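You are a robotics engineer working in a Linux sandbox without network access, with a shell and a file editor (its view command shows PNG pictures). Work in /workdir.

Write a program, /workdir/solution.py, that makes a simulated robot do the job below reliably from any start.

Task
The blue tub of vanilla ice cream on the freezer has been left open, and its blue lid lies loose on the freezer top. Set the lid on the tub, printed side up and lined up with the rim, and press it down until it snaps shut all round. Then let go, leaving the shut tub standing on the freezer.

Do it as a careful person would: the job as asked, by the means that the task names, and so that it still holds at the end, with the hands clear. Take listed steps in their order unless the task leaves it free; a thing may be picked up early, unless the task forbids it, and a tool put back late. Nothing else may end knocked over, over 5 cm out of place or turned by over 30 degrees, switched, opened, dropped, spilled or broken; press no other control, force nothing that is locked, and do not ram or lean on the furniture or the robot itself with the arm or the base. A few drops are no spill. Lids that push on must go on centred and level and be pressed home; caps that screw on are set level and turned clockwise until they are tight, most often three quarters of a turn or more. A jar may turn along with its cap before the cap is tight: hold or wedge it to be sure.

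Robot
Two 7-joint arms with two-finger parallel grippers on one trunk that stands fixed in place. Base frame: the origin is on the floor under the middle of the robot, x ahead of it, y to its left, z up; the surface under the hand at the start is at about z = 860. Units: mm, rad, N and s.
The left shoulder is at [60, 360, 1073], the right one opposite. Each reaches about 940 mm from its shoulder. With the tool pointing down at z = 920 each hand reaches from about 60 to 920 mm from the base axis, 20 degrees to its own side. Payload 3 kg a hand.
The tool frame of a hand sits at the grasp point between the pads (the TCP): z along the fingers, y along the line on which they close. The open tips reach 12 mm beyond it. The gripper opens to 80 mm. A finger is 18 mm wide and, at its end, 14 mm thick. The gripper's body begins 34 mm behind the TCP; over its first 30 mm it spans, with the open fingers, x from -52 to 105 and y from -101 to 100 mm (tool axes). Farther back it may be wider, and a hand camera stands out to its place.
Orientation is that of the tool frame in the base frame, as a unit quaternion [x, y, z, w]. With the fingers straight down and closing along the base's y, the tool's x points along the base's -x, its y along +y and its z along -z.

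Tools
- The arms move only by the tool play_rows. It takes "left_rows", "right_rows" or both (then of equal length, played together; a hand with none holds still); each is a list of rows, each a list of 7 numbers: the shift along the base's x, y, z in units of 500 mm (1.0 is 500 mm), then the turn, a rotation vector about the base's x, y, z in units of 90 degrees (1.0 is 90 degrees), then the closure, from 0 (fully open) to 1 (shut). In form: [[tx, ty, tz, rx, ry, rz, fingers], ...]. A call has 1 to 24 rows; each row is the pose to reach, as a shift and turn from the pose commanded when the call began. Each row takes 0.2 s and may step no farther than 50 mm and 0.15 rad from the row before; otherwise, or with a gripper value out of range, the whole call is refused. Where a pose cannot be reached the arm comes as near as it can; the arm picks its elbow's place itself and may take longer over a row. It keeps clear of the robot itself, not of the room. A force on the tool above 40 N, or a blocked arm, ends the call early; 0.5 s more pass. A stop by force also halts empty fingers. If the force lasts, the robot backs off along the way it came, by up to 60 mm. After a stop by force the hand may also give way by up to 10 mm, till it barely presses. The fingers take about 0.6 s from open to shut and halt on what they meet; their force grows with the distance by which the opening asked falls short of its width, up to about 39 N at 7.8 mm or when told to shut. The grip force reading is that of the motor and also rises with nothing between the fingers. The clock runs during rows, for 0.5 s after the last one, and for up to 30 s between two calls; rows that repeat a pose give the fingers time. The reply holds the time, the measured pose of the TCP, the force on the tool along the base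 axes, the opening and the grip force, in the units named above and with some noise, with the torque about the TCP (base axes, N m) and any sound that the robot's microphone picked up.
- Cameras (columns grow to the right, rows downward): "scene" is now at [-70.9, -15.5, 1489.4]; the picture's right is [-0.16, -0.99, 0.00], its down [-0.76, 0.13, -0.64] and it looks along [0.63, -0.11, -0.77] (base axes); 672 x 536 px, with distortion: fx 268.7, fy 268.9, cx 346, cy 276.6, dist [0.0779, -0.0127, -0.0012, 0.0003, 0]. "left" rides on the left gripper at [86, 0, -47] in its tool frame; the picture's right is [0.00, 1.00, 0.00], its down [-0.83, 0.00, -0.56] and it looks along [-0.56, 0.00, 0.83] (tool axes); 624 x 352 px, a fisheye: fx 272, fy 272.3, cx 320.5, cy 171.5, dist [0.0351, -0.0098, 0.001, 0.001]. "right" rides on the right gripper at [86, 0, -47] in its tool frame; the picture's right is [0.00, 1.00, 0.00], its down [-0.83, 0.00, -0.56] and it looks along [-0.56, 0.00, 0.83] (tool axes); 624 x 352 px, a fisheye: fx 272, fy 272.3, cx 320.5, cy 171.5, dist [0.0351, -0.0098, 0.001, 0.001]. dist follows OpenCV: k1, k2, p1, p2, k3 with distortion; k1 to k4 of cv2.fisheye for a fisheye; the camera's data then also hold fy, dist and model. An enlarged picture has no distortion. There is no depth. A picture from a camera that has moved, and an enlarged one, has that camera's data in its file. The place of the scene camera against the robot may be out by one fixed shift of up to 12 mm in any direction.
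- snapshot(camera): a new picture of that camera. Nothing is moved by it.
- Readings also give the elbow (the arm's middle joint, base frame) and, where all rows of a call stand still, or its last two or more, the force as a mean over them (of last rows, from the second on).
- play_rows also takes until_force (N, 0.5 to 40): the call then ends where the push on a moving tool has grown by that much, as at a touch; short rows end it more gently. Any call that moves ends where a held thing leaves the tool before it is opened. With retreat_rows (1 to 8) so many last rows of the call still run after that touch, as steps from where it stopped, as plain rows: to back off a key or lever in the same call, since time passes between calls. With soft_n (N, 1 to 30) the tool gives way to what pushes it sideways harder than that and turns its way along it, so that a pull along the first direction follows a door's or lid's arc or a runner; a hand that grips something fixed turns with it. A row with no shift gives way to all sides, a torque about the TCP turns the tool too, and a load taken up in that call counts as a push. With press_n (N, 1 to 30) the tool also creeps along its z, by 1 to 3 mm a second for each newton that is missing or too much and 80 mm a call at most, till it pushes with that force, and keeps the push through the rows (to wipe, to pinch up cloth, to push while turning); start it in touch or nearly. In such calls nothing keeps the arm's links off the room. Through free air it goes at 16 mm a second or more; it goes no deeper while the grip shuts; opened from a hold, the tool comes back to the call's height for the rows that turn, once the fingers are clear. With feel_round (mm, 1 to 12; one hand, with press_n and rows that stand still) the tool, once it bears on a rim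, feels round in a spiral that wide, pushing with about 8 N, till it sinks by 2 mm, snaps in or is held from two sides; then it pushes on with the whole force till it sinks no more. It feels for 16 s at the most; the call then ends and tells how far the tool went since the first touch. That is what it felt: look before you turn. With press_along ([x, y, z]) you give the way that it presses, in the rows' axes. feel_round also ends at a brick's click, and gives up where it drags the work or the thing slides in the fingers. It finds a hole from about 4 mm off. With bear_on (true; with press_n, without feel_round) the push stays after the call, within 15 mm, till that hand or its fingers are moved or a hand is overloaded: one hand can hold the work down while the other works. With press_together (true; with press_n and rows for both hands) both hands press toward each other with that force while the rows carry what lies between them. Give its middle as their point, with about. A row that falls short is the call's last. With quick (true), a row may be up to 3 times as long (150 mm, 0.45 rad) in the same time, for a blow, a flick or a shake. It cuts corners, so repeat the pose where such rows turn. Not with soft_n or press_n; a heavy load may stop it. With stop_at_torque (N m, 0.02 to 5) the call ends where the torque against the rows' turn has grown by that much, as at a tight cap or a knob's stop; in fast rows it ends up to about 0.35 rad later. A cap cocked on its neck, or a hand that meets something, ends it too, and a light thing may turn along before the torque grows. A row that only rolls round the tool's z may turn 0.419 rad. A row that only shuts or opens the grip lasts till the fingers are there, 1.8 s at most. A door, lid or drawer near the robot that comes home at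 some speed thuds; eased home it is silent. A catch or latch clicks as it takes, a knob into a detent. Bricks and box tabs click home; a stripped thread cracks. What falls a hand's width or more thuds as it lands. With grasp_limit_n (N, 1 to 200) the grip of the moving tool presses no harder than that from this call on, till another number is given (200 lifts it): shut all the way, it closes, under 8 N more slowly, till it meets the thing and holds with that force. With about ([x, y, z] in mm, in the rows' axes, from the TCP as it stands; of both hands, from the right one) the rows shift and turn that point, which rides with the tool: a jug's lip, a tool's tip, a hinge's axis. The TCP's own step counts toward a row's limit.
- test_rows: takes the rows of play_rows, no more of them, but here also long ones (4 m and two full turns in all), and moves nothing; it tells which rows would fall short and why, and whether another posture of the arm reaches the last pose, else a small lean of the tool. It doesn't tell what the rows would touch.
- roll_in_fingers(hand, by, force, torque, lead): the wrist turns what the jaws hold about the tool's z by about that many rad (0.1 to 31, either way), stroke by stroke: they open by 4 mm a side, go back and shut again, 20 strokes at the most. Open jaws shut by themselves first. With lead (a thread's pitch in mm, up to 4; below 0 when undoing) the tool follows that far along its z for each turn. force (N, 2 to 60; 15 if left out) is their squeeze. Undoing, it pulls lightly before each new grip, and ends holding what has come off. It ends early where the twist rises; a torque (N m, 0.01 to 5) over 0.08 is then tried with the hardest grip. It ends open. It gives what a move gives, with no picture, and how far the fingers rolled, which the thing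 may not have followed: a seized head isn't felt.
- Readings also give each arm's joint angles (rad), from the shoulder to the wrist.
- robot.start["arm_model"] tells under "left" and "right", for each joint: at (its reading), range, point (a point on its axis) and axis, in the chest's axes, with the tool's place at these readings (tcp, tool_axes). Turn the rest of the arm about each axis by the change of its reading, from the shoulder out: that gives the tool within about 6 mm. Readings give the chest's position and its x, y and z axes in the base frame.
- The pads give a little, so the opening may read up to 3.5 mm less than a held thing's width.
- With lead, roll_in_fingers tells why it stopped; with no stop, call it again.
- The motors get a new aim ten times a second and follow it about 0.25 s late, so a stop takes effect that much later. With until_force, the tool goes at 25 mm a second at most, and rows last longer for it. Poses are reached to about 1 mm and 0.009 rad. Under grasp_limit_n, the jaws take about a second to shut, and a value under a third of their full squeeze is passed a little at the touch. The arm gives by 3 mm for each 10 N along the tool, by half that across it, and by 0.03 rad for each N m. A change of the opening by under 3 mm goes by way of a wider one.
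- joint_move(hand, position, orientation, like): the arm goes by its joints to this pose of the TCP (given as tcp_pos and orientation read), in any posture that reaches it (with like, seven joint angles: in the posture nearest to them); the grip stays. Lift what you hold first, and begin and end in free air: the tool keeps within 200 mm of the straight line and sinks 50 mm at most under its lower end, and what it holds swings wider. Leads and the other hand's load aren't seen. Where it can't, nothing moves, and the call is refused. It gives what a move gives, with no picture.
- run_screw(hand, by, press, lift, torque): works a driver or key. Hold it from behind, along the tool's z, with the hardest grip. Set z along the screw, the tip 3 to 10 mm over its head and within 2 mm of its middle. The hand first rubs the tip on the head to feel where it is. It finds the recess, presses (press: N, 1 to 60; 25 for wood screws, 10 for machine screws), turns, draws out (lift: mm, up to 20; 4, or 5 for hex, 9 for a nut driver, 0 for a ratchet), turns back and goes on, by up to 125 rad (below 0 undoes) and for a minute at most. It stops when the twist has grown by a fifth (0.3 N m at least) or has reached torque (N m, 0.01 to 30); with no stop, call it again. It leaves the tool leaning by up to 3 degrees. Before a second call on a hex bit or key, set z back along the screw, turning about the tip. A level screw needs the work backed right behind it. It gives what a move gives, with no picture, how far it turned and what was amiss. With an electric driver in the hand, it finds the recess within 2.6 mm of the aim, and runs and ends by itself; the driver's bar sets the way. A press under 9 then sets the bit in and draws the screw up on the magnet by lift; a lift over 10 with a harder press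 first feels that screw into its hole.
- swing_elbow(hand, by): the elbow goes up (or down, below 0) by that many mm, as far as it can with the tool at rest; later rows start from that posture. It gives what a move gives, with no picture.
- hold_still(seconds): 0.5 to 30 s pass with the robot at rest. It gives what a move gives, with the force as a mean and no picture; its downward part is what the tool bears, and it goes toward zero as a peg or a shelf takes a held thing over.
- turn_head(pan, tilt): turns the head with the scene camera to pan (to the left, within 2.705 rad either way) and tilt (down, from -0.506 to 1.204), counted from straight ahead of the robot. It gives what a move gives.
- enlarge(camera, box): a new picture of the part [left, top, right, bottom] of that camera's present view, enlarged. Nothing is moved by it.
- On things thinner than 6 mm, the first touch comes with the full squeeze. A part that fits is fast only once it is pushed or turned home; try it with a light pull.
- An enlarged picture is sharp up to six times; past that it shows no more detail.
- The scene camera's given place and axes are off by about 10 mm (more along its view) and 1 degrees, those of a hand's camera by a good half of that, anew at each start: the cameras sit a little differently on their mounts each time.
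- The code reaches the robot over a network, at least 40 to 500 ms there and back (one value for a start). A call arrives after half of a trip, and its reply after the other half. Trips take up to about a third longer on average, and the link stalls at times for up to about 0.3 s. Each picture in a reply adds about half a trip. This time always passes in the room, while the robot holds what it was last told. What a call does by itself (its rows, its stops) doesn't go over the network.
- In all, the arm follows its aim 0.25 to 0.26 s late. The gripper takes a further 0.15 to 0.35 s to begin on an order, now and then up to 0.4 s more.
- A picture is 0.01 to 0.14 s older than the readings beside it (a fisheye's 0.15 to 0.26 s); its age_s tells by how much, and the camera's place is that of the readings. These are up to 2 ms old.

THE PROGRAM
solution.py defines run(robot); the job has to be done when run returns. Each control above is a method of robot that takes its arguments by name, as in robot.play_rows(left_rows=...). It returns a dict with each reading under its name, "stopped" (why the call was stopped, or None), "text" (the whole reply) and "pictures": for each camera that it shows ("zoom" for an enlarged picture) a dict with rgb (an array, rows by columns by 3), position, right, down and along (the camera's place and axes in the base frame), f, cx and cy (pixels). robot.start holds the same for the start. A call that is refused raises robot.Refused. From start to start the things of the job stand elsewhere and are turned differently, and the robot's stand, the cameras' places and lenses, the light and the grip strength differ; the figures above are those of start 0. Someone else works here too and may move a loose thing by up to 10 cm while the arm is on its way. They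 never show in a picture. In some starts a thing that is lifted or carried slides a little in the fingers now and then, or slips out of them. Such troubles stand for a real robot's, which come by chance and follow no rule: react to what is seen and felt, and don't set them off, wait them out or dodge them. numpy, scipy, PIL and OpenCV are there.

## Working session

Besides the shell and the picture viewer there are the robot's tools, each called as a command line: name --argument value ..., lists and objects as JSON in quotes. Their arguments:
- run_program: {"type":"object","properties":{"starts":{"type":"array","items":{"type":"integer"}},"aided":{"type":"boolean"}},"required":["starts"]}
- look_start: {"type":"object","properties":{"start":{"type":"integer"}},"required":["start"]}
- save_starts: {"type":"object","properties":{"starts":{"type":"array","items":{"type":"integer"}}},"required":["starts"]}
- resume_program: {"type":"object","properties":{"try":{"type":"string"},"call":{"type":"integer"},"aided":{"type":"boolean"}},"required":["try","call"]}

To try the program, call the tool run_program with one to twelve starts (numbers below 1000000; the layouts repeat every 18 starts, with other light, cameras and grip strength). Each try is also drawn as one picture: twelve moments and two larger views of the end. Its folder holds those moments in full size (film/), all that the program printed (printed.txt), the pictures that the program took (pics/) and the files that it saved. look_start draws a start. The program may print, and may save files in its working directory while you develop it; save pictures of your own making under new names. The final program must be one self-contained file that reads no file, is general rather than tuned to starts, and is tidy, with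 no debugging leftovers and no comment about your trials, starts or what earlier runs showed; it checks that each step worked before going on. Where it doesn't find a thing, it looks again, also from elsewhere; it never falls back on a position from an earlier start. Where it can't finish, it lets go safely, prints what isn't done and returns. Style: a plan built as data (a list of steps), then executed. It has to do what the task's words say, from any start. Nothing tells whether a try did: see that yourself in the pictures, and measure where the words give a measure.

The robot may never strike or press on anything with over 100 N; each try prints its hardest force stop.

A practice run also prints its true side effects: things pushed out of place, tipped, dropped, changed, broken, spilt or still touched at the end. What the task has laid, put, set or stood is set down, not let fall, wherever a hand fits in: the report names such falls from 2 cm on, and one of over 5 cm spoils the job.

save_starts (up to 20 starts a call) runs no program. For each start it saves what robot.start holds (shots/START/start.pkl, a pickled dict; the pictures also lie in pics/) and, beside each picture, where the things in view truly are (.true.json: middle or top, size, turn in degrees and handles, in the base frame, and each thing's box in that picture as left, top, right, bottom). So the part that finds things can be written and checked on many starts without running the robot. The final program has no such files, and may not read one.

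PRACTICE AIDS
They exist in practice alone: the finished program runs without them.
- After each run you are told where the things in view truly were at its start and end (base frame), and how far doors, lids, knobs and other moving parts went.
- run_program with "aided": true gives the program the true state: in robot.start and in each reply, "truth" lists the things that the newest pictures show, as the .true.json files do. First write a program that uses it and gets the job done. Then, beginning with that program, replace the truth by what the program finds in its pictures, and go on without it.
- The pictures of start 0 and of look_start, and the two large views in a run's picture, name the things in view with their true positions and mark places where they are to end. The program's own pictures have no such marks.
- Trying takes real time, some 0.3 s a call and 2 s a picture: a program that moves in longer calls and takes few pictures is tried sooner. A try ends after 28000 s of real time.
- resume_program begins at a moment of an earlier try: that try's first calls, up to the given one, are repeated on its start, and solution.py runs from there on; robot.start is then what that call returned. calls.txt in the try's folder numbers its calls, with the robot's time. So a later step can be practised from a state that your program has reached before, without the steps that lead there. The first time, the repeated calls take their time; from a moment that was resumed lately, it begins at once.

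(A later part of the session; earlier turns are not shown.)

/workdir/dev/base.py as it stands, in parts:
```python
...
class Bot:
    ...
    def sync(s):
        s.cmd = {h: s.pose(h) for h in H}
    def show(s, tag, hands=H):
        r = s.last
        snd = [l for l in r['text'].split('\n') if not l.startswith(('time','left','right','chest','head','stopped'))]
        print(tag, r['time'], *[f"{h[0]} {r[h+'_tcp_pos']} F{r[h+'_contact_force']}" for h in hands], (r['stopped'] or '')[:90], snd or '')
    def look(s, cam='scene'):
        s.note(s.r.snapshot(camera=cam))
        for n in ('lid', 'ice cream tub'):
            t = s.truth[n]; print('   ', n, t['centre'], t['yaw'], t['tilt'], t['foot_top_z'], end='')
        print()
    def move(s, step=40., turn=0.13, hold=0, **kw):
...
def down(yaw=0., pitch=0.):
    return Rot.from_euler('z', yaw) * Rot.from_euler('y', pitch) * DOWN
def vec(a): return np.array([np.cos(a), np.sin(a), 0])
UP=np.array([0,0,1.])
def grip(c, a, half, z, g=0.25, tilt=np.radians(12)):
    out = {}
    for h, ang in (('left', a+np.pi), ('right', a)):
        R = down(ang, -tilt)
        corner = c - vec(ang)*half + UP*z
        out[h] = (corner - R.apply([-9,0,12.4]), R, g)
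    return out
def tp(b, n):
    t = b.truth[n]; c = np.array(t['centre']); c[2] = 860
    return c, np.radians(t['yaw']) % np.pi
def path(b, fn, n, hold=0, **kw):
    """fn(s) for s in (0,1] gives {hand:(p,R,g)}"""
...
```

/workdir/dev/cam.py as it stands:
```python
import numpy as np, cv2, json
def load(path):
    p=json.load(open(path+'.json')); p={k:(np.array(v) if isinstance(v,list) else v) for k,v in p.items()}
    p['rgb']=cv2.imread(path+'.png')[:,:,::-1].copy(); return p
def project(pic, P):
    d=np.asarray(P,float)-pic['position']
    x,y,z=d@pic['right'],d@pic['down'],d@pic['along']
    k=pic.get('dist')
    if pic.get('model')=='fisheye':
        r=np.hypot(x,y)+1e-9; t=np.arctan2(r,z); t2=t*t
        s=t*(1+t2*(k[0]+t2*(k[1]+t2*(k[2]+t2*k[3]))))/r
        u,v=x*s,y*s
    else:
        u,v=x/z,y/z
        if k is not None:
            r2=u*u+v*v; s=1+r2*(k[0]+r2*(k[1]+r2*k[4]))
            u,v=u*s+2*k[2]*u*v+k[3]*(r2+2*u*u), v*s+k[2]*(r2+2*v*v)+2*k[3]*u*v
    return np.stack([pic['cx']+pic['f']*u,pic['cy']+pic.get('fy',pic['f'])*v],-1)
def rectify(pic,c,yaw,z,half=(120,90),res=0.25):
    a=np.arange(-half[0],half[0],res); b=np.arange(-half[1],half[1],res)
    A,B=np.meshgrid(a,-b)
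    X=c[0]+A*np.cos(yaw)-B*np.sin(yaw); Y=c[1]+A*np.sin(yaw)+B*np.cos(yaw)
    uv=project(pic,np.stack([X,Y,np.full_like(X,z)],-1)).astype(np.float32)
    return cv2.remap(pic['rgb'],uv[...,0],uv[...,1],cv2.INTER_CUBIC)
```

View /workdir/pics/a.png

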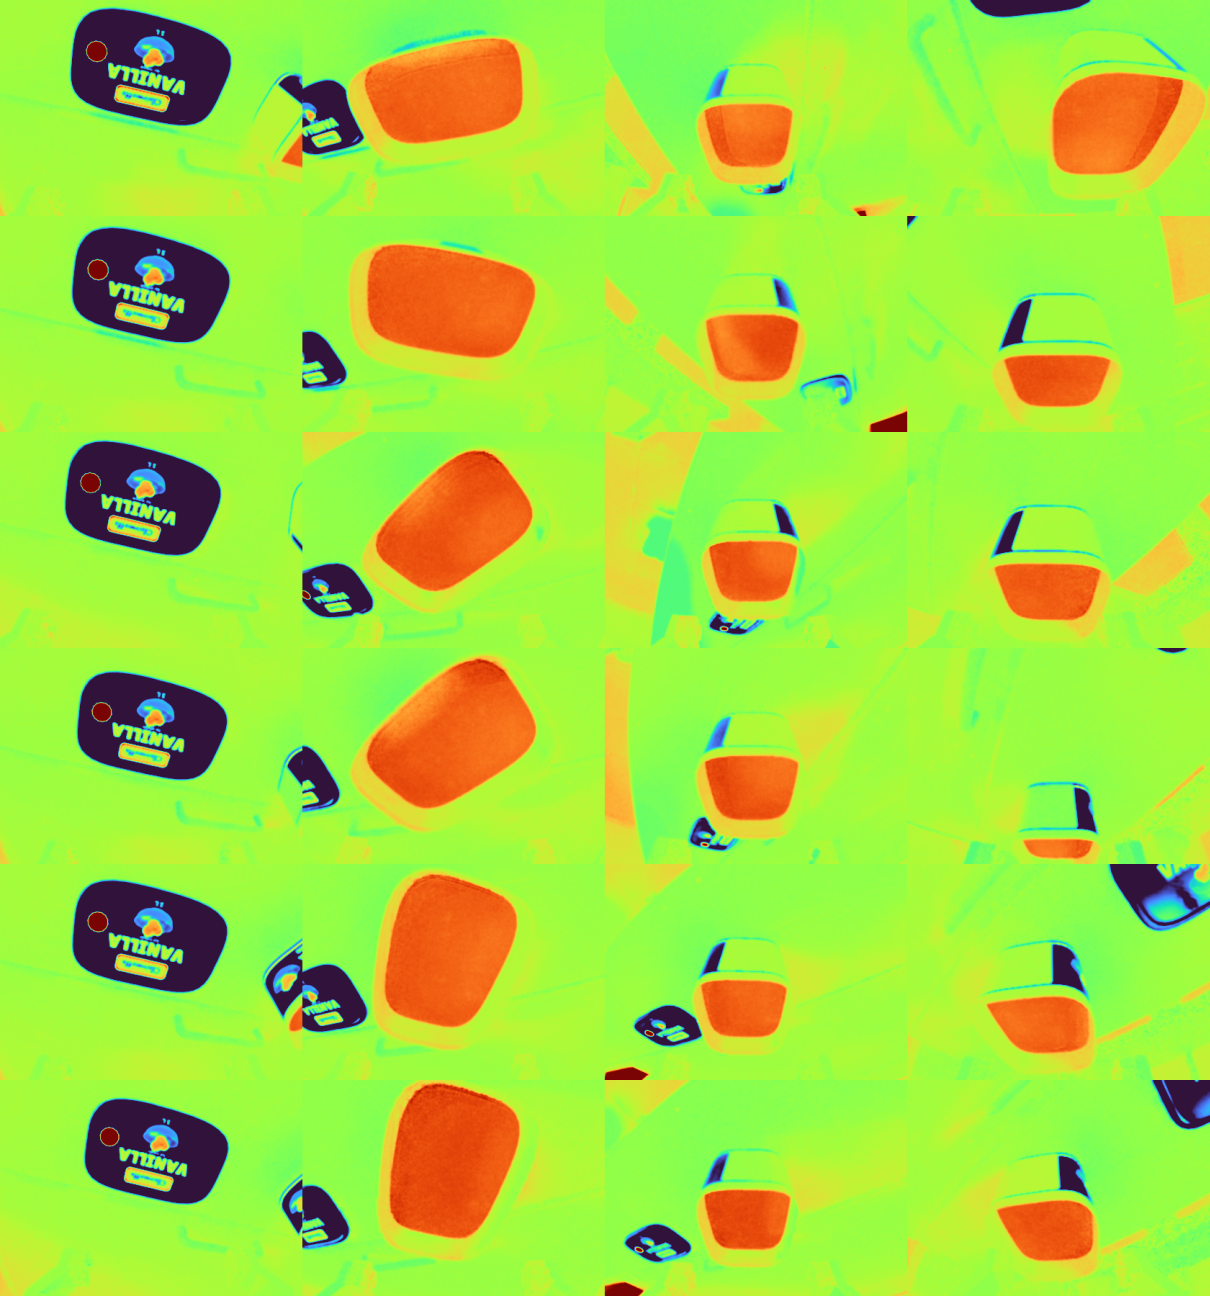

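```bash
cd /workdir; cat > dev/fitshape.py <<'EOF'
import numpy as np, cv2, pickle, sys, glob
from scipy.optimize import least_squares
from scipy.spatial.transform import Rotation as Rot
from scipy.ndimage import gaussian_filter1d
sys.path.insert(0,'dev')
from cam import project as proj0
TH=np.linspace(0,2*np.pi,120,endpoint=False)
def outline(a,b,n):
    d=np.stack([a*np.cos(TH),b*np.sin(TH)],1)
    return d/((np.abs(np.cos(TH))**n+np.abs(np.sin(TH))**n)**(1/n))[:,None]
def level(p,a,b,n): return (np.abs(p[:,0]/a)**n+np.abs(p[:,1]/b)**n)**(1/n)
def place(p,pose,z):
    c,s=np.cos(pose[2]),np.sin(pose[2])
    return np.stack([pose[0]+c*p[:,0]-s*p[:,1],pose[1]+s*p[:,0]+c*p[:,1],860+z+0*p[:,0]],1)
def fixed(pic,fix):
    A=np.array([pic['right'],pic['down'],pic['along']]); B=Rot.from_rotvec(fix[:3]/100).as_matrix()@A
    return dict(pic,right=B[0],down=B[1],along=B[2],position=pic['position']+fix[3:]@A)
def chroma(pic):
    rgb=cv2.GaussianBlur(pic['rgb'].astype(np.float32),(0,0),0.6)
    c=np.log(((rgb[...,0]+rgb[...,1])/2+6)/(rgb[...,2]+6)); c-=np.median(c[rgb.sum(2)>150]); c[rgb.sum(2)<12]=np.nan
    return c
S0=dict(la=87.5,lb=60,ln=4,lta=87.,ltb=59.5,lh=8.5,ia=77,ib=52,inn=4,iz=62,ra=80,rb=54.5,rn=4,rz=89)
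def rings(kind,S):
    if kind=='lid': return [((S['la'],S['lb'],S['ln']),0),((S['lta'],S['ltb'],S['ln']),S['lh'])]
    return [((S['ia'],S['ib'],S['inn']),S['iz']),((S['ra'],S['rb'],S['rn']),S['rz'])]
def edges(v,kind,pose,fix,S,reach):
    pic=fixed(v['pic'],fix); rs=rings(kind,S); out=[]
    c,s=np.cos(pose[2]),np.sin(pose[2]); d=pic['position']-[pose[0],pose[1],860]; eye=np.array([c*d[0]+s*d[1],-s*d[0]+c*d[1],d[2]])
    for k in (0,1):
        sh,z=rs[k]; sh2,z2=rs[1-k]; p=outline(*sh)
        q=eye[:2]+(p-eye[:2])*(eye[2]-z2)/(eye[2]-z); lv=level(q,*sh2)
        ok=lv>1.003 if kind=='lid' else lv<0.98
        uv=proj0(pic,place(p,pose,z)); t=np.roll(uv,-1,0)-np.roll(uv,1,0); n=np.stack([t[:,1],-t[:,0]],1); n/=np.linalg.norm(n,axis=1)[:,None]
        n*=np.sign(np.sum(n*(proj0(pic,place(p*1.01,pose,z))-uv),1))[:,None]
        ss=np.arange(-reach-4,reach+4.01,.25); xy=(uv[:,None]+n[:,None]*ss[None,:,None]).astype(np.float32)
        pr=cv2.remap(v['c'],xy[...,0],xy[...,1],cv2.INTER_LINEAR,borderValue=np.nan)*(-1 if kind=='lid' else 1)
        ok&=np.isfinite(pr).all(1); pr=np.nan_to_num(pr)
        g=-gaussian_filter1d(pr,3,axis=1,order=1); j=np.argmax(g[:,16:-16],1)+16; r=np.arange(len(p))
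        a,b,cc=g[r,j-1],g[r,j],g[r,j+1]; off=ss[j]+.25*np.clip((a-cc)/(2*(a-2*b+cc)-1e-12),-1,1)
        ins,outs=pr[r,j-10],pr[r,j+10]
        ok&=(ins-outs>(0.3 if kind=='lid' else 0.1))&(b>=a)&(b>=cc)&((outs<0.35) if kind=='lid' else (outs>-0.12)&(ins>0.2))
        out.append((k,np.flatnonzero(ok),(uv+n*off[:,None])[ok],n[ok]))
    return out
def resid(v,kind,pose,fix,S,E):
    pic=fixed(v['pic'],fix); rs=rings(kind,S)
    return np.concatenate([np.sum((proj0(pic,place(outline(*rs[k][0])[i],pose,rs[k][1]))-uv)*n,1) for k,i,uv,n in E])
def fit1(v,kind,pose,fix,S,reaches=(20,8,3)):
    for reach in reaches:
        E=edges(v,kind,pose,fix,S,reach)
        if sum(len(e[1]) for e in E)<20: return None
        pose=least_squares(lambda x:resid(v,kind,x,fix,S,E),pose,loss='soft_l1',f_scale=reach/6,x_scale=[1,1,.01]).x
    return pose
def load(s):
    L=pickle.load(open(f'runs/014_start{s}/views.pkl','rb'))
    for v in L: v['c']=chroma(v['pic'])
    return L
def tr(v,kind):
    t=v['truth']['lid' if kind=='lid' else 'ice cream tub']; return np.array([*t['centre'][:2],np.radians(t['yaw'])])
if __name__=='__main__':
    starts=(0,2,3,4,6,10,13,15); D={s:load(s) for s in starts}; S=dict(S0); keys=[k for k in S if k!='rz']
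    X={s:np.r_[np.zeros(12),tr(D[s][0],'lid'),tr(D[s][0],'tub')] for s in starts}
    get=lambda x,v,kind:(x[12:15] if kind=='lid' else x[15:18], x[:6] if v['hand']=='left' else x[6:12])
    for it,reach in enumerate((22,10,5,3,3)):
        O={s:[(v,kind,edges(v,kind,*get(X[s],v,kind),S,reach)) for v in D[s][:14] for kind in (['lid'] if v['hand']=='right' and v['tag'][0]=='c' else ['tub'])] for s in starts}
        def rs(s,x,S): return np.concatenate([resid(v,kind,*get(x,v,kind),S,E) for v,kind,E in O[s]]+[x[:12]*.02])
        if it<2:
            for s in starts: X[s]=least_squares(lambda x:rs(s,x,S),X[s],loss='soft_l1',f_scale=1,x_scale='jac').x
        else:
            from scipy.sparse import lil_matrix
            n=[len(rs(s,X[s],S)) for s in starts]; J=lil_matrix((sum(n),18*len(starts)+len(keys))); J[:,-len(keys):]=1
            for i in range(len(starts)): J[sum(n[:i]):sum(n[:i+1]),18*i:18*i+18]=1
            f=lambda y:np.concatenate([rs(s,y[18*i:18*i+18],dict(S,**dict(zip(keys,y[-len(keys):])))) for i,s in enumerate(starts)])
            y=np.r_[np.concatenate([X[s] for s in starts]),[S[k] for k in keys]]
            from scipy.optimize._numdiff import approx_derivative
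            for _ in range(4):
                r=f(y); Jd=approx_derivative(f,y,method='2-point',abs_step=1e-5,sparsity=J).toarray(); w=1/(1+(r/.5)**2)
                y=y-np.linalg.solve(Jd.T@(Jd*w[:,None])+1e-6*np.eye(len(y)),Jd.T@(r*w))
            for i,s in enumerate(starts): X[s]=y[18*i:18*i+18]
            S.update(zip(keys,y[-len(keys):])); print({k:round(float(v),2) for k,v in S.items()})
    for s in starts:
        x=X[s]; r=rs(s,x,S); e=np.r_[x[12:15]-tr(D[s][0],'lid'),x[15:]-tr(D[s][0],'tub')]*[1,1,57.3,1,1,57.3]
        print(s,'fix',np.round(x[:12],1),'err',np.round(e,2),'mad',round(np.median(np.abs(r)),3))
    for kind in ('lid','tub'):
      for k in (0,1):
        acc=[[] for _ in TH]
        for s in starts:
            for v,kd,E in O[s]:
                if kd==kind:
                    for i,r in zip(E[k][1],resid(v,kd,*get(X[s],v,kd),S,[E[k]])): acc[i].append(r)
        print(kind,k,' '.join(f'{np.median(a):.1f}' if a else '-' for a in acc[::3]))
    pickle.dump((S,X),open('dev/shape.pkl','wb'))
EOF
time python3 dev/fitshape.py
```

```text
{'la': 85.21, 'lb': 57.97, 'ln': 3.91, 'lta': 85.18, 'ltb': 58.41, 'lh': 7.51, 'ia': 75.89, 'ib': 51.91, 'inn': 3.95, 'iz': 59.08, 'ra': 79.31, 'rb': 53.84, 'rn': 3.89, 'rz': 89.0}
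{'la': 84.87, 'lb': 57.5, 'ln': 3.91, 'lta': 85.03, 'ltb': 58.3, 'lh': 8.36, 'ia': 75.83, 'ib': 51.89, 'inn': 3.95, 'iz': 59.6, 'ra': 78.98, 'rb': 53.7, 'rn': 3.91, 'rz': 89.0}
{'la': 84.99, 'lb': 57.29, 'ln': 3.91, 'lta': 85.04, 'ltb': 58.32, 'lh': 8.43, 'ia': 75.84, 'ib': 51.89, 'inn': 3.95, 'iz': 59.69, 'ra': 78.95, 'rb': 53.69, 'rn': 3.92, 'rz': 89.0}
0 fix [ -0.8  -0.6  -1.1   6.7   6.1 -10.3   0.4  -0.1  -0.6   2.6   3.7  14.5] err [ 0.71 -0.02 -0.14  0.9  -0.18  0.22] mad 0.149
2 fix [ 0.3  0.3  0.6  5.3  6.9  2.   1.  -0.6  0.4  2.5  1.1  9.5] err [ 0.14 -0.56 -0.04 -0.39 -1.07  0.41] mad 0.151
3 fix [ 0.2 -0.5 -0.7 -3.7  4.3 -8.4  0.2  0.4 -0.9 -0.5  5.4 -6.2] err [-0.34 -0.19  0.2  -0.62 -0.1   0.5 ] mad 0.163
4 fix [-1.4 -2.   0.6  2.9 -1.1  2.5  0.5 -1.1  0.8  4.1 -2.5 -2.5] err [-0.37 -0.4   0.11 -1.   -0.74  0.62] mad 0.166
6 fix [-0.2 -0.8 -0.6  1.8  0.1 -8.   0.7 -1.9  0.1  8.3  5.7  7.4] err [ 0.05  0.7  -0.31 -0.07  0.61 -0.53] mad 0.147
10 fix [-0.5 -1.1  0.4  2.4  0.9  5.8 -0.4  0.8 -0.8  3.4 -3.7 -2.9] err [ 0.89  0.33 -0.28  0.94  0.26  0.28] mad 0.129
13 fix [ 0.4 -1.3 -0.1  6.  -2.5 -2.3  0.2 -1.2  0.2  1.2 -0.9  4.8] err [ 0.34 -0.85  0.23  0.41 -1.43  0.01] mad 0.183
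15 fix [ -0.3  -0.1  -0.9   4.1   4.5  -0.5  -0.4   0.4  -0.8  -3.5   7.4 -17. ] err [ 0.73  0.85 -0.68  0.8   0.15  0.01] mad 0.2
lid 0 - - -0.2 - - - - - - - - - - - - - - - - - - - - - - - -0.1 -0.1 -0.1 0.0 0.1 0.1 0.1 0.1 -0.0 - - - - -
lid 1 -0.1 -0.1 -0.1 -0.1 0.0 -0.1 0.1 0.1 0.0 0.0 -0.1 -0.0 0.0 0.1 0.0 -0.1 0.0 -0.1 -0.0 0.0 0.0 0.0 0.0 0.1 0.1 -0.1 0.0 -0.0 -0.0 -0.0 -0.0 0.0 0.0 0.0 0.0 -0.2 0.6 0.1 -0.0 -0.1
tub 0 -0.0 -0.0 -0.0 -0.1 0.1 -0.0 0.1 0.1 0.0 0.0 0.1 0.0 -0.0 0.0 0.0 -0.1 0.1 0.0 0.0 0.0 0.0 -0.0 -0.1 -0.1 -0.0 -0.2 -0.1 0.0 -0.0 -0.1 -0.0 -0.0 0.0 0.0 -0.0 -0.1 0.0 0.1 0.1 0.1
tub 1 -0.1 -0.1 -0.1 -0.1 -0.1 -0.4 -0.0 -0.2 -0.1 -0.1 -0.0 0.1 0.1 -0.0 0.4 -0.4 -0.0 -0.1 0.1 0.1 -0.0 0.0 0.0 0.2 0.1 -0.6 0.0 0.1 0.1 0.2 0.2 0.0 0.2 0.1 -0.0 -0.3 0.2 0.2 -0.1 -0.1
real	0m17.250s
user	0m23.750s
sys	0m0.322s
```

```bash
cd /workdir; cat > dev/fit2.py <<'EOF'
import sys; sys.path.insert(0,'dev')
import fitshape as F
from fitshape import *
S,X=pickle.load(open('dev/shape.pkl','rb'))
old=F.fixed
def fx(pic,fix):
    p=old(pic,fix[:6])
    if len(fix)>6: p.update(f=p['f']*(1+fix[6]/100),fy=p['fy']*(1+fix[6]/100),cx=p['cx']+fix[7],cy=p['cy']+fix[8],dist=p['dist']+[fix[9]/100,0,0,0])
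    return p
F.fixed=fx
for s in (0,6,13,15):
    L=load(s); x=X[s]
    for hand,kind,idx,fix,pose in (('right','lid',range(6),x[6:12],x[12:15]),('left','tub',range(6,12),x[:6],x[15:])):
        for extra in (0,4):
            y=np.r_[pose,fix,np.zeros(extra)]
            for it in range(2):
                O=[(L[i],edges(L[i],kind,y[:3],y[3:],S,3)) for i in idx]
                r=least_squares(lambda y:np.concatenate([resid(v,kind,y[:3],y[3:],S,E) for v,E in O]+[y[3:]*.02]),y,loss='soft_l1',f_scale=.3,x_scale='jac'); y=r.x
            per=[(fit1(v,kind,y[:3],y[3:],S,(3,))-y[:3])*[1,1,57.3] for v,E in O]
            print(s,hand,np.round(y[3:],1),'err',np.round((y[:3]-tr(L[0],kind))*[1,1,57.3],2),'mad',round(np.median(np.abs(r.fun)),3))
            if not extra: print('     ',' '.join(str(np.round(p,1)) for p in per))
EOF
python3 dev/fit2.py
```

```text
0 right [ 0.5 -0.3 -0.2  2.4  3.5 14.4] err [0.7  0.02 0.12] mad 0.114
      [-0.1 -0.   0. ] [0.  0.1 0. ] [ 0. -0. -0.] [-0.1 -0.2 -0. ] [-0.   0.1 -0. ] [0.2 0.  0.1]
0 right [-0.3 -0.5 -0.2  2.4  3.2 15.3 -0.3  0.6 -2.5  0.1] err [0.71 0.02 0.14] mad 0.095
0 left [ -0.6  -0.4  -1.7   7.1   5.8 -10.3] err [ 0.92 -0.15 -0.13] mad 0.207
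      [ 0.3 -0.1  0. ] [ 0.1  0.1 -0. ] [-0.2  0.  -0.1] [ 0.  -0.2 -0.1] [ 0. -0.  0.] [-0.6  0.1 -0.3]
0 left [  0.   -0.8  -1.6   7.1   6.2 -11.    0.4   1.1   2.1  -0.6] err [ 0.93 -0.14 -0.09] mad 0.194
6 right [ 0.4 -1.7 -0.4  8.5  6.4  7.5] err [ 0.05  0.68 -0.65] mad 0.147
      [ 0.6  0.3 -0.1] [-0.1  0.1 -0.1] [0.1 0.  0. ] [ 0.  -0.   0.2] [-0.  -0.1 -0.1] [-0.4 -0.2  0.1]
6 right [ 2.4 -1.7 -0.4  8.5  6.7  7.   0.1  0.1  5.5 -0.2] err [ 0.04  0.69 -0.66] mad 0.13
6 left [-0.2 -0.6 -0.8  1.9  0.1 -8. ] err [-0.07  0.58 -0.65] mad 0.138
      [ 0.  -0.1 -0. ] [-0.   0.  -0.1] [-0.  -0.1 -0. ] [ 0.1 -0.   0.1] [ 0.   0.1 -0.1] [-0.1  0.2 -0.1]
6 left [ 0.1 -1.9 -0.9  1.9  0.1 -9.3  0.4  3.5  0.6  1.1] err [-0.09  0.57 -0.67] mad 0.132
13 right [ 0.1 -0.7 -1.   1.4 -0.6  5. ] err [ 0.26 -0.82 -0.5 ] mad 0.164
      [ 0.5  0.1 -0.2] [-0.1 -0.2  0. ] [-0.   0.3  0.2] [ 0.1  0.  -0. ] [ 0.1 -0.3 -0.3] [-0.4 -0.1 -0. ]
13 right [ 1.3  1.4 -0.7  1.4 -0.3  5.2 -0.  -5.8  3.5 -0.6] err [ 0.24 -0.85 -0.52] mad 0.162
13 left [ 0.4 -1.  -0.7  6.4 -2.5 -2.2] err [ 0.39 -1.46 -0.37] mad 0.158
      [-0.1  0.2 -0. ] [ 0.1  0.1 -0.2] [-0.1  0.   0.1] [ 0.1 -0.2  0.1] [ 0.2  0.  -0.1] [-0.2 -0.1 -0.2]
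13 left [-0.1  1.7 -0.6  6.5 -2.6 -1.3 -0.4 -7.3 -1.4 -0.2] err [ 0.42 -1.43 -0.47] mad 0.152
15 right [ -0.6   0.6  -1.4  -3.3   7.8 -16.8] err [ 0.69  0.82 -1.12] mad 0.136
      [-0.1 -0.1 -0. ] [ 0.  -0.   0.1] [-0. -0. -0.] [0.1 0.1 0.1] [-0.  -0.  -0.1] [0.  0.1 0.2]
15 right [  0.6   1.   -1.3  -3.3   8.1 -17.1   0.1  -1.    3.5  -0.5] err [ 0.69  0.83 -1.12] mad 0.132
15 left [-0.4  0.2 -1.6  4.4  4.6 -0.4] err [ 0.81  0.15 -0.37] mad 0.239
      [ 0.1 -0.2 -0.1] [-0.3  0.2  0.1] [ 0.  -0.4 -0.2] [-0.5  0.6 -0.2] [ 0.2  0.  -0. ] [0.1 0.2 0. ]
15 left [-0.9  0.5 -1.7  4.6  4.5  0.3  0.  -0.3 -1.5 -1.9] err [ 0.79  0.18 -0.43] mad 0.221
```

```bash
cd /workdir; cat dev/base.py > solution.py; cat >> solution.py <<'EOF'

def run(robot):
    b = Bot(robot)
    def probe(h, x, y, z0, z1, R=down(), g=1):
        b.move(**{h:([x,y,z0], R, g)})
        rep = b.move(**{h:([x,y,z1], R, g)}, step=3.0, until_force=2)
        print('probe', x, y, np.round(np.array(rep[h+'_tcp_pos'])-[0,0,872.4],1), bool(rep['stopped']))
        b.move(**{h:([x,y,z0], R, g)})
    b.move(left=([450,330,1150], down(), 0))
    b.move(right=([790,-200,960], down(), 1))
    for x,y in ((775,-200),(790,-260),(795,-60),(810,-60),(780,-60)): probe('right', x, y, 930, 868)
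    # pushes
    def pusher(c, heading, back, side, z): return dict(right=(c-vec(heading)*(back+8.5)+vec(heading+np.pi/2)*side+UP*(12.4+z), down(heading-np.pi), 0))
    for heading, half, side, slant, curv, L in ((np.pi,58.3,20,15,0,60),(0,58.3,0,-15,0,50),(np.pi,58.3,0,0,1/180,100),(None,85,0,0,0,50)):
        c, a = tp(b, 'lid')
        hs = a+np.arange(4)*np.pi/2; heading = hs[np.argmax(np.cos(hs-(heading if heading is not None else -np.pi/4)))]
        flip = np.cos(heading) > 0
        def P(c, hd, back, z):
            d = pusher(c, hd, back, side, z)
            return dict(right=(d['right'][0], down(hd) if flip else d['right'][1], 0.25 if half>80 else 0))
        b.move(**P(c, heading, half+6, 60)); b.move(**P(c, heading, half+6, 2.5), step=5, until_force=4); b.show('down', ['right'])
        b.move(**P(c, heading, half-1.5, 2.5), step=3)
        def at(s):
            if curv: th = s*L*curv; return c+(vec(heading)*np.sin(th)+vec(heading+np.pi/2)*(1-np.cos(th)))/curv, heading+th
            return c+vec(heading+np.radians(slant))*s*L, heading
        path(b, lambda s: P(*at(s), half-1.5, 2.5), 20, until_force=8); b.show('pushed', ['right'])
        b.move(**P(*at(1), half+6, 2.5)); b.move(**P(*at(1), half+6, 120))
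        print('   expect', np.round(at(1)[0],1), round(np.degrees(at(1)[1]-heading+a)-180,1)); b.look('right')
    b.move(right=([500,-300,1100], down(), 0))
    c = np.array([620,0,860.])
    for half in (84, 58):
        b.move(**grip(c, np.pi/2, 90, 150))
        for al in (90, 60, 45, 30, 20, 90, 120, 135, 150, 160, 90):
            a0 = b.cmd['right'][1].apply([-1,0,0]); a0 = np.arctan2(a0[1], a0[0])
            r = path(b, lambda s: grip(c, a0+(np.radians(al)-a0)*s, half, 150), 12)
            print(half, al, [float(np.round(np.linalg.norm(b.pose(h)[0]-b.cmd[h][0]),1)) for h in H], r['stopped'], [l[:150] for l in r['text'].split('\n') if 'short' in l or 'clear' in l], r['time'])
            b.sync()
    print(robot.test_rows(right_rows=[[0.5,0.5,0,0,0,0,0]])['text'])
EOF
```

```text
(no output)
```

run_program --starts '[3]' --aided true

```text
start 3: the program ran to its end; ended at 161 s after 71 calls; force stops 0; side effects: none; picture: runs/015_start3/film.png
truly, at the start (base frame, mm): ice cream tub middle [692.0, 168.0, 905.0], turned 68.0 degrees; lid middle [700.0, -150.0, 865.0], turned -90.0 degrees
truly, at the end (base frame, mm): ice cream tub middle [692.0, 168.0, 905.0], turned 68.0 degrees; lid middle [632.0, -255.0, 865.0], turned -59.0 degrees; left chest thermostat dial middle [486.0, -70.0, 668.0], turned to 90.0 degrees (shut 0.0, open 180.0)
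truly, parts that move: left carton flap turns from 0 (shut) to 190 (open) degrees: 234.1 at the start, 234.1 to 234.1 on the way, 234.1 at the end; left freezer lid turns from 0 (shut) to 56 (open) degrees: -0 at the start, -0 to -0 on the way, -0 at the end; left chest thermostat dial turns from 0 (shut) to 180 (open) degrees: 90 at the start, 90 to 90 on the way, 90 at the end
probe 775 -200 [ 774.6 -200.2    2.3] True
probe 790 -260 [ 790.1 -259.7    2.4] True
probe 795 -60 [796.  -60.8  39.4] True
probe 810 -60 [807.8 -58.7  39.7] True
probe 780 -60 [779.6 -60.5   2.4] True
down 40.3 r [772.8, -169.7, 876.2] F[0.0, 0.6, 0.3]  
pushed 46.1 r [707.9, -184.8, 874.7] F[-0.6, -0.3, 0.9]  
   expect [ 642.  -165.5  860. ] -90.0
    lid [640.0, -162.0, 865.0] -84.0 0 [860.0, 869.0]    ice cream tub [692.0, 168.0, 905.0] 68.0 0 [860.0, 949.0]
down 52.7 r [567.9, -168.7, 875.9] F[-0.2, 0.3, 0.7]  
pushed 58.5 r [624.4, -176.3, 874.7] F[-0.3, 0.1, -0.4]  
   expect [ 689.4 -169.8  860. ] -84.0
    lid [691.0, -166.0, 865.0] -86.0 0 [860.0, 869.0]    ice cream tub [692.0, 168.0, 905.0] 68.0 0 [860.0, 949.0]
down 65.1 r [764.0, -160.5, 875.4] F[-0.6, -0.3, 1.1]  
pushed 71.2 r [651.1, -161.3, 875.3] F[0.2, 0.3, -0.5]  
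   expect [ 598.2 -199.6  860. ] -54.2
    lid [605.0, -212.0, 865.0] -58.0 0 [860.0, 869.0]    ice cream tub [692.0, 168.0, 905.0] 68.0 0 [860.0, 949.0]
down 79.7 r [552.2, -127.4, 874.9] F[-0.4, 0.5, 0.7]  
pushed 85.5 r [582.9, -176.2, 875.1] F[0.0, 0.4, -0.3]  
   expect [ 631.5 -254.4  860. ] -58.0
    lid [632.0, -255.0, 865.0] -59.0 0 [860.0, 869.0]    ice cream tub [692.0, 168.0, 905.0] 68.0 0 [860.0, 949.0]
84 90 [2.9, 1.2] None [] 96.3
84 60 [2.0, 1.5] None [] 99.3
84 45 [1.7, 0.9] None [] 102.3
84 30 [1.2, 0.5] None [] 105.3
84 20 [0.9, 0.3] None [] 108.3
84 90 [1.4, 0.9] None [] 111.3
84 120 [1.2, 1.4] None [] 114.6
84 135 [1.3, 1.5] None [] 117.6
84 150 [0.8, 1.0] None [] 120.6
84 160 [1.2, 1.0] None [] 123.6
84 90 [1.0, 0.8] None [] 126.7
58 90 [1.2, 1.3] None [] 130.6
58 60 [1.0, 1.7] None [] 133.6
58 45 [0.3, 0.6] None [] 136.7
58 30 [0.8, 0.3] None [] 139.7
58 20 [1.0, 1.2] None [] 142.7
58 90 [0.9, 1.2] None [] 145.7
58 120 [0.8, 0.6] None [] 148.7
58 135 [1.2, 0.5] None [] 151.7
58 150 [0.2, 1.5] None [] 154.8
58 160 [0.6, 0.5] None [] 157.9
58 90 [0.8, 1.1] None [] 160.9
right hand would fall short: row 1 (row 1: the arm would meet the other arm; short by 178.0 mm and 0.0 rad; no clear posture reaches the last pose from here)
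```

```bash
cd /workdir; R=$(ls -d runs/* | tail -1); head -14 $R/printed.txt | cut -c1-120
```

```text
probe 775 -200 [ 774.6 -200.2    2.3] True
probe 790 -260 [ 790.1 -259.7    2.4] True
probe 795 -60 [796.  -60.8  39.4] True
probe 810 -60 [807.8 -58.7  39.7] True
probe 780 -60 [779.6 -60.5   2.4] True
down 40.3 r [772.8, -169.7, 876.2] F[0.0, 0.6, 0.3]  
pushed 46.1 r [707.9, -184.8, 874.7] F[-0.6, -0.3, 0.9]  
   expect [ 642.  -165.5  860. ] -90.0
    lid [640.0, -162.0, 865.0] -84.0 0 [860.0, 869.0]    ice cream tub [692.0, 168.0, 905.0] 68.0 0 [860.0, 949.0]
down 52.7 r [567.9, -168.7, 875.9] F[-0.2, 0.3, 0.7]  
pushed 58.5 r [624.4, -176.3, 874.7] F[-0.3, 0.1, -0.4]  
   expect [ 689.4 -169.8  860. ] -84.0
    lid [691.0, -166.0, 865.0] -86.0 0 [860.0, 869.0]    ice cream tub [692.0, 168.0, 905.0] 68.0 0 [860.0, 949.0]
down 65.1 r [764.0, -160.5, 875.4] F[-0.6, -0.3, 1.1]  
```

```bash
cd /workdir; ls; ls dev runs shots; cat dev/base.py; cat dev/cam.py; cat dev/mont.py
```

```text
dev
pics
runs
shots
solution.py
start0
dev:
base.py
cam.py
fit2.py
fitshape.py
mont.py
shape.pkl

runs:
002_start0
003_start0
004_start0
005_start0
006_start16
007_start3
008_start3
009_start3
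010_start3
011_start1
012_start3
013_start3
014_start0
014_start10
014_start13
014_start15
014_start2
014_start3
014_start4
014_start6
015_start3

shots:
0
1
10
11
12
13
14
15
16
17
2
3
4
5
6
7
8
9
import numpy as np, cv2, pickle
from scipy.spatial.transform import Rotation as Rot
H=('left','right')
class Bot:
    def __init__(s, robot):
        s.r = robot; s.last = robot.start; s.truth = {}
        s.note(robot.start)
        s.cmd = {h: s.pose(h) for h in H}
    def note(s, rep):
        if 'left_tcp_pos' in rep: s.last = rep
        for t in rep.get('truth') or []: s.truth[t['name']] = t
        return rep
    def pose(s, h):
        return np.array(s.last[h+'_tcp_pos'], float), Rot.from_quat(s.last[h+'_orientation'])
    def sync(s):
        s.cmd = {h: s.pose(h) for h in H}
    def show(s, tag, hands=H):
        r = s.last
        snd = [l for l in r['text'].split('\n') if not l.startswith(('time','left','right','chest','head','stopped'))]
        print(tag, r['time'], *[f"{h[0]} {r[h+'_tcp_pos']} F{r[h+'_contact_force']}" for h in hands], (r['stopped'] or '')[:90], snd or '')
    def look(s, cam='scene'):
        s.note(s.r.snapshot(camera=cam))
        for n in ('lid', 'ice cream tub'):
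            t = s.truth[n]; print('   ', n, t['centre'], t['yaw'], t['tilt'], t['foot_top_z'], end='')
        print()
    def move(s, step=40., turn=0.13, hold=0, **kw):
        goals = {h: kw.pop(h) for h in H if h in kw}
        for attempt in range(8):
            n = 1; d = {}
            for h, (p, R, g) in goals.items():
                p0, R0 = s.cmd[h]
                dp = np.array(p, float) - p0; dr = (R * R0.inv()).as_rotvec()
                d[h] = dp, dr, g
                n = max(n, int(np.ceil(np.linalg.norm(dp)/step)), int(np.ceil(np.linalg.norm(dr)/turn)))
            m = min(n, 24 - hold)
            rows = {h+'_rows': [[*(dp*min(k,m)/n/500), *(dr*min(k,m)/n/(np.pi/2)), g] for k in range(1, m+1+hold)] for h,(dp,dr,g) in d.items()}
            rep = s.note(s.r.play_rows(**rows, **kw))
            for h,(dp,dr,g) in d.items():
                s.cmd[h] = s.pose(h) if rep['stopped'] or kw.get('press_n') else (s.cmd[h][0]+dp*m/n, Rot.from_rotvec(dr*m/n)*s.cmd[h][1])
            if m == n or rep['stopped']: return rep
        return rep

DOWN = Rot.from_quat([0,1,0,0])
def down(yaw=0., pitch=0.):
    return Rot.from_euler('z', yaw) * Rot.from_euler('y', pitch) * DOWN
def vec(a): return np.array([np.cos(a), np.sin(a), 0])
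UP=np.array([0,0,1.])
def grip(c, a, half, z, g=0.25, tilt=np.radians(12)):
    out = {}
    for h, ang in (('left', a+np.pi), ('right', a)):
        R = down(ang, -tilt)
        corner = c - vec(ang)*half + UP*z
        out[h] = (corner - R.apply([-9,0,12.4]), R, g)
    return out
def tp(b, n):
    t = b.truth[n]; c = np.array(t['centre']); c[2] = 860
    return c, np.radians(t['yaw']) % np.pi
def path(b, fn, n, hold=0, **kw):
    """fn(s) for s in (0,1] gives {hand:(p,R,g)}"""
    goals = [fn(min(k,n)/n) for k in range(1, n+1+hold)]
    for i in range(0, len(goals), 24):
        part = goals[i:i+24]
        rows = {h+'_rows': [[*((g[h][0]-b.cmd[h][0])/500), *((g[h][1]*b.cmd[h][1].inv()).as_rotvec()/(np.pi/2)), g[h][2]] for g in part] for h in part[0]}
        rep = b.note(b.r.play_rows(**rows, **kw))
        for h in part[0]: b.cmd[h] = b.pose(h) if rep['stopped'] else part[-1][h][:2]
        if rep['stopped']: break
    return rep
import numpy as np, cv2, json
def load(path):
    p=json.load(open(path+'.json')); p={k:(np.array(v) if isinstance(v,list) else v) for k,v in p.items()}
    p['rgb']=cv2.imread(path+'.png')[:,:,::-1].copy(); return p
def project(pic, P):
    d=np.asarray(P,float)-pic['position']
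    x,y,z=d@pic['right'],d@pic['down'],d@pic['along']
    k=pic.get('dist')
    if pic.get('model')=='fisheye':
        r=np.hypot(x,y)+1e-9; t=np.arctan2(r,z); t2=t*t
        s=t*(1+t2*(k[0]+t2*(k[1]+t2*(k[2]+t2*k[3]))))/r
        u,v=x*s,y*s
    else:
        u,v=x/z,y/z
        if k is not None:
            r2=u*u+v*v; s=1+r2*(k[0]+r2*(k[1]+r2*k[4]))
            u,v=u*s+2*k[2]*u*v+k[3]*(r2+2*u*u), v*s+k[2]*(r2+2*v*v)+2*k[3]*u*v
    return np.stack([pic['cx']+pic['f']*u,pic['cy']+pic.get('fy',pic['f'])*v],-1)
def rectify(pic,c,yaw,z,half=(120,90),res=0.25):
    a=np.arange(-half[0],half[0],res); b=np.arange(-half[1],half[1],res)
    A,B=np.meshgrid(a,-b)
    X=c[0]+A*np.cos(yaw)-B*np.sin(yaw); Y=c[1]+A*np.sin(yaw)+B*np.cos(yaw)
    uv=project(pic,np.stack([X,Y,np.full_like(X,z)],-1)).astype(np.float32)
    return cv2.remap(pic['rgb'],uv[...,0],uv[...,1],cv2.INTER_CUBIC)
import sys, cv2, numpy as np
out, cols, scale = sys.argv[1], int(sys.argv[2]), float(sys.argv[3])
ims=[cv2.resize(cv2.imread(f),None,fx=scale,fy=scale,interpolation=cv2.INTER_CUBIC if scale>1 else cv2.INTER_AREA) for f in sys.argv[4:]]
H=max(i.shape[0] for i in ims); W=max(i.shape[1] for i in ims)
rows=-(-len(ims)//cols)
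M=np.zeros((rows*H,cols*W,3),np.uint8)
for k,(i,f) in enumerate(zip(ims,sys.argv[4:])):
    cv2.putText(i,f.split('/')[-1][:-4],(3,14),0,0.5,(0,0,255),1)
    M[k//cols*H:k//cols*H+i.shape[0],k%cols*W:k%cols*W+i.shape[1]]=i
cv2.imwrite(out,M)
```

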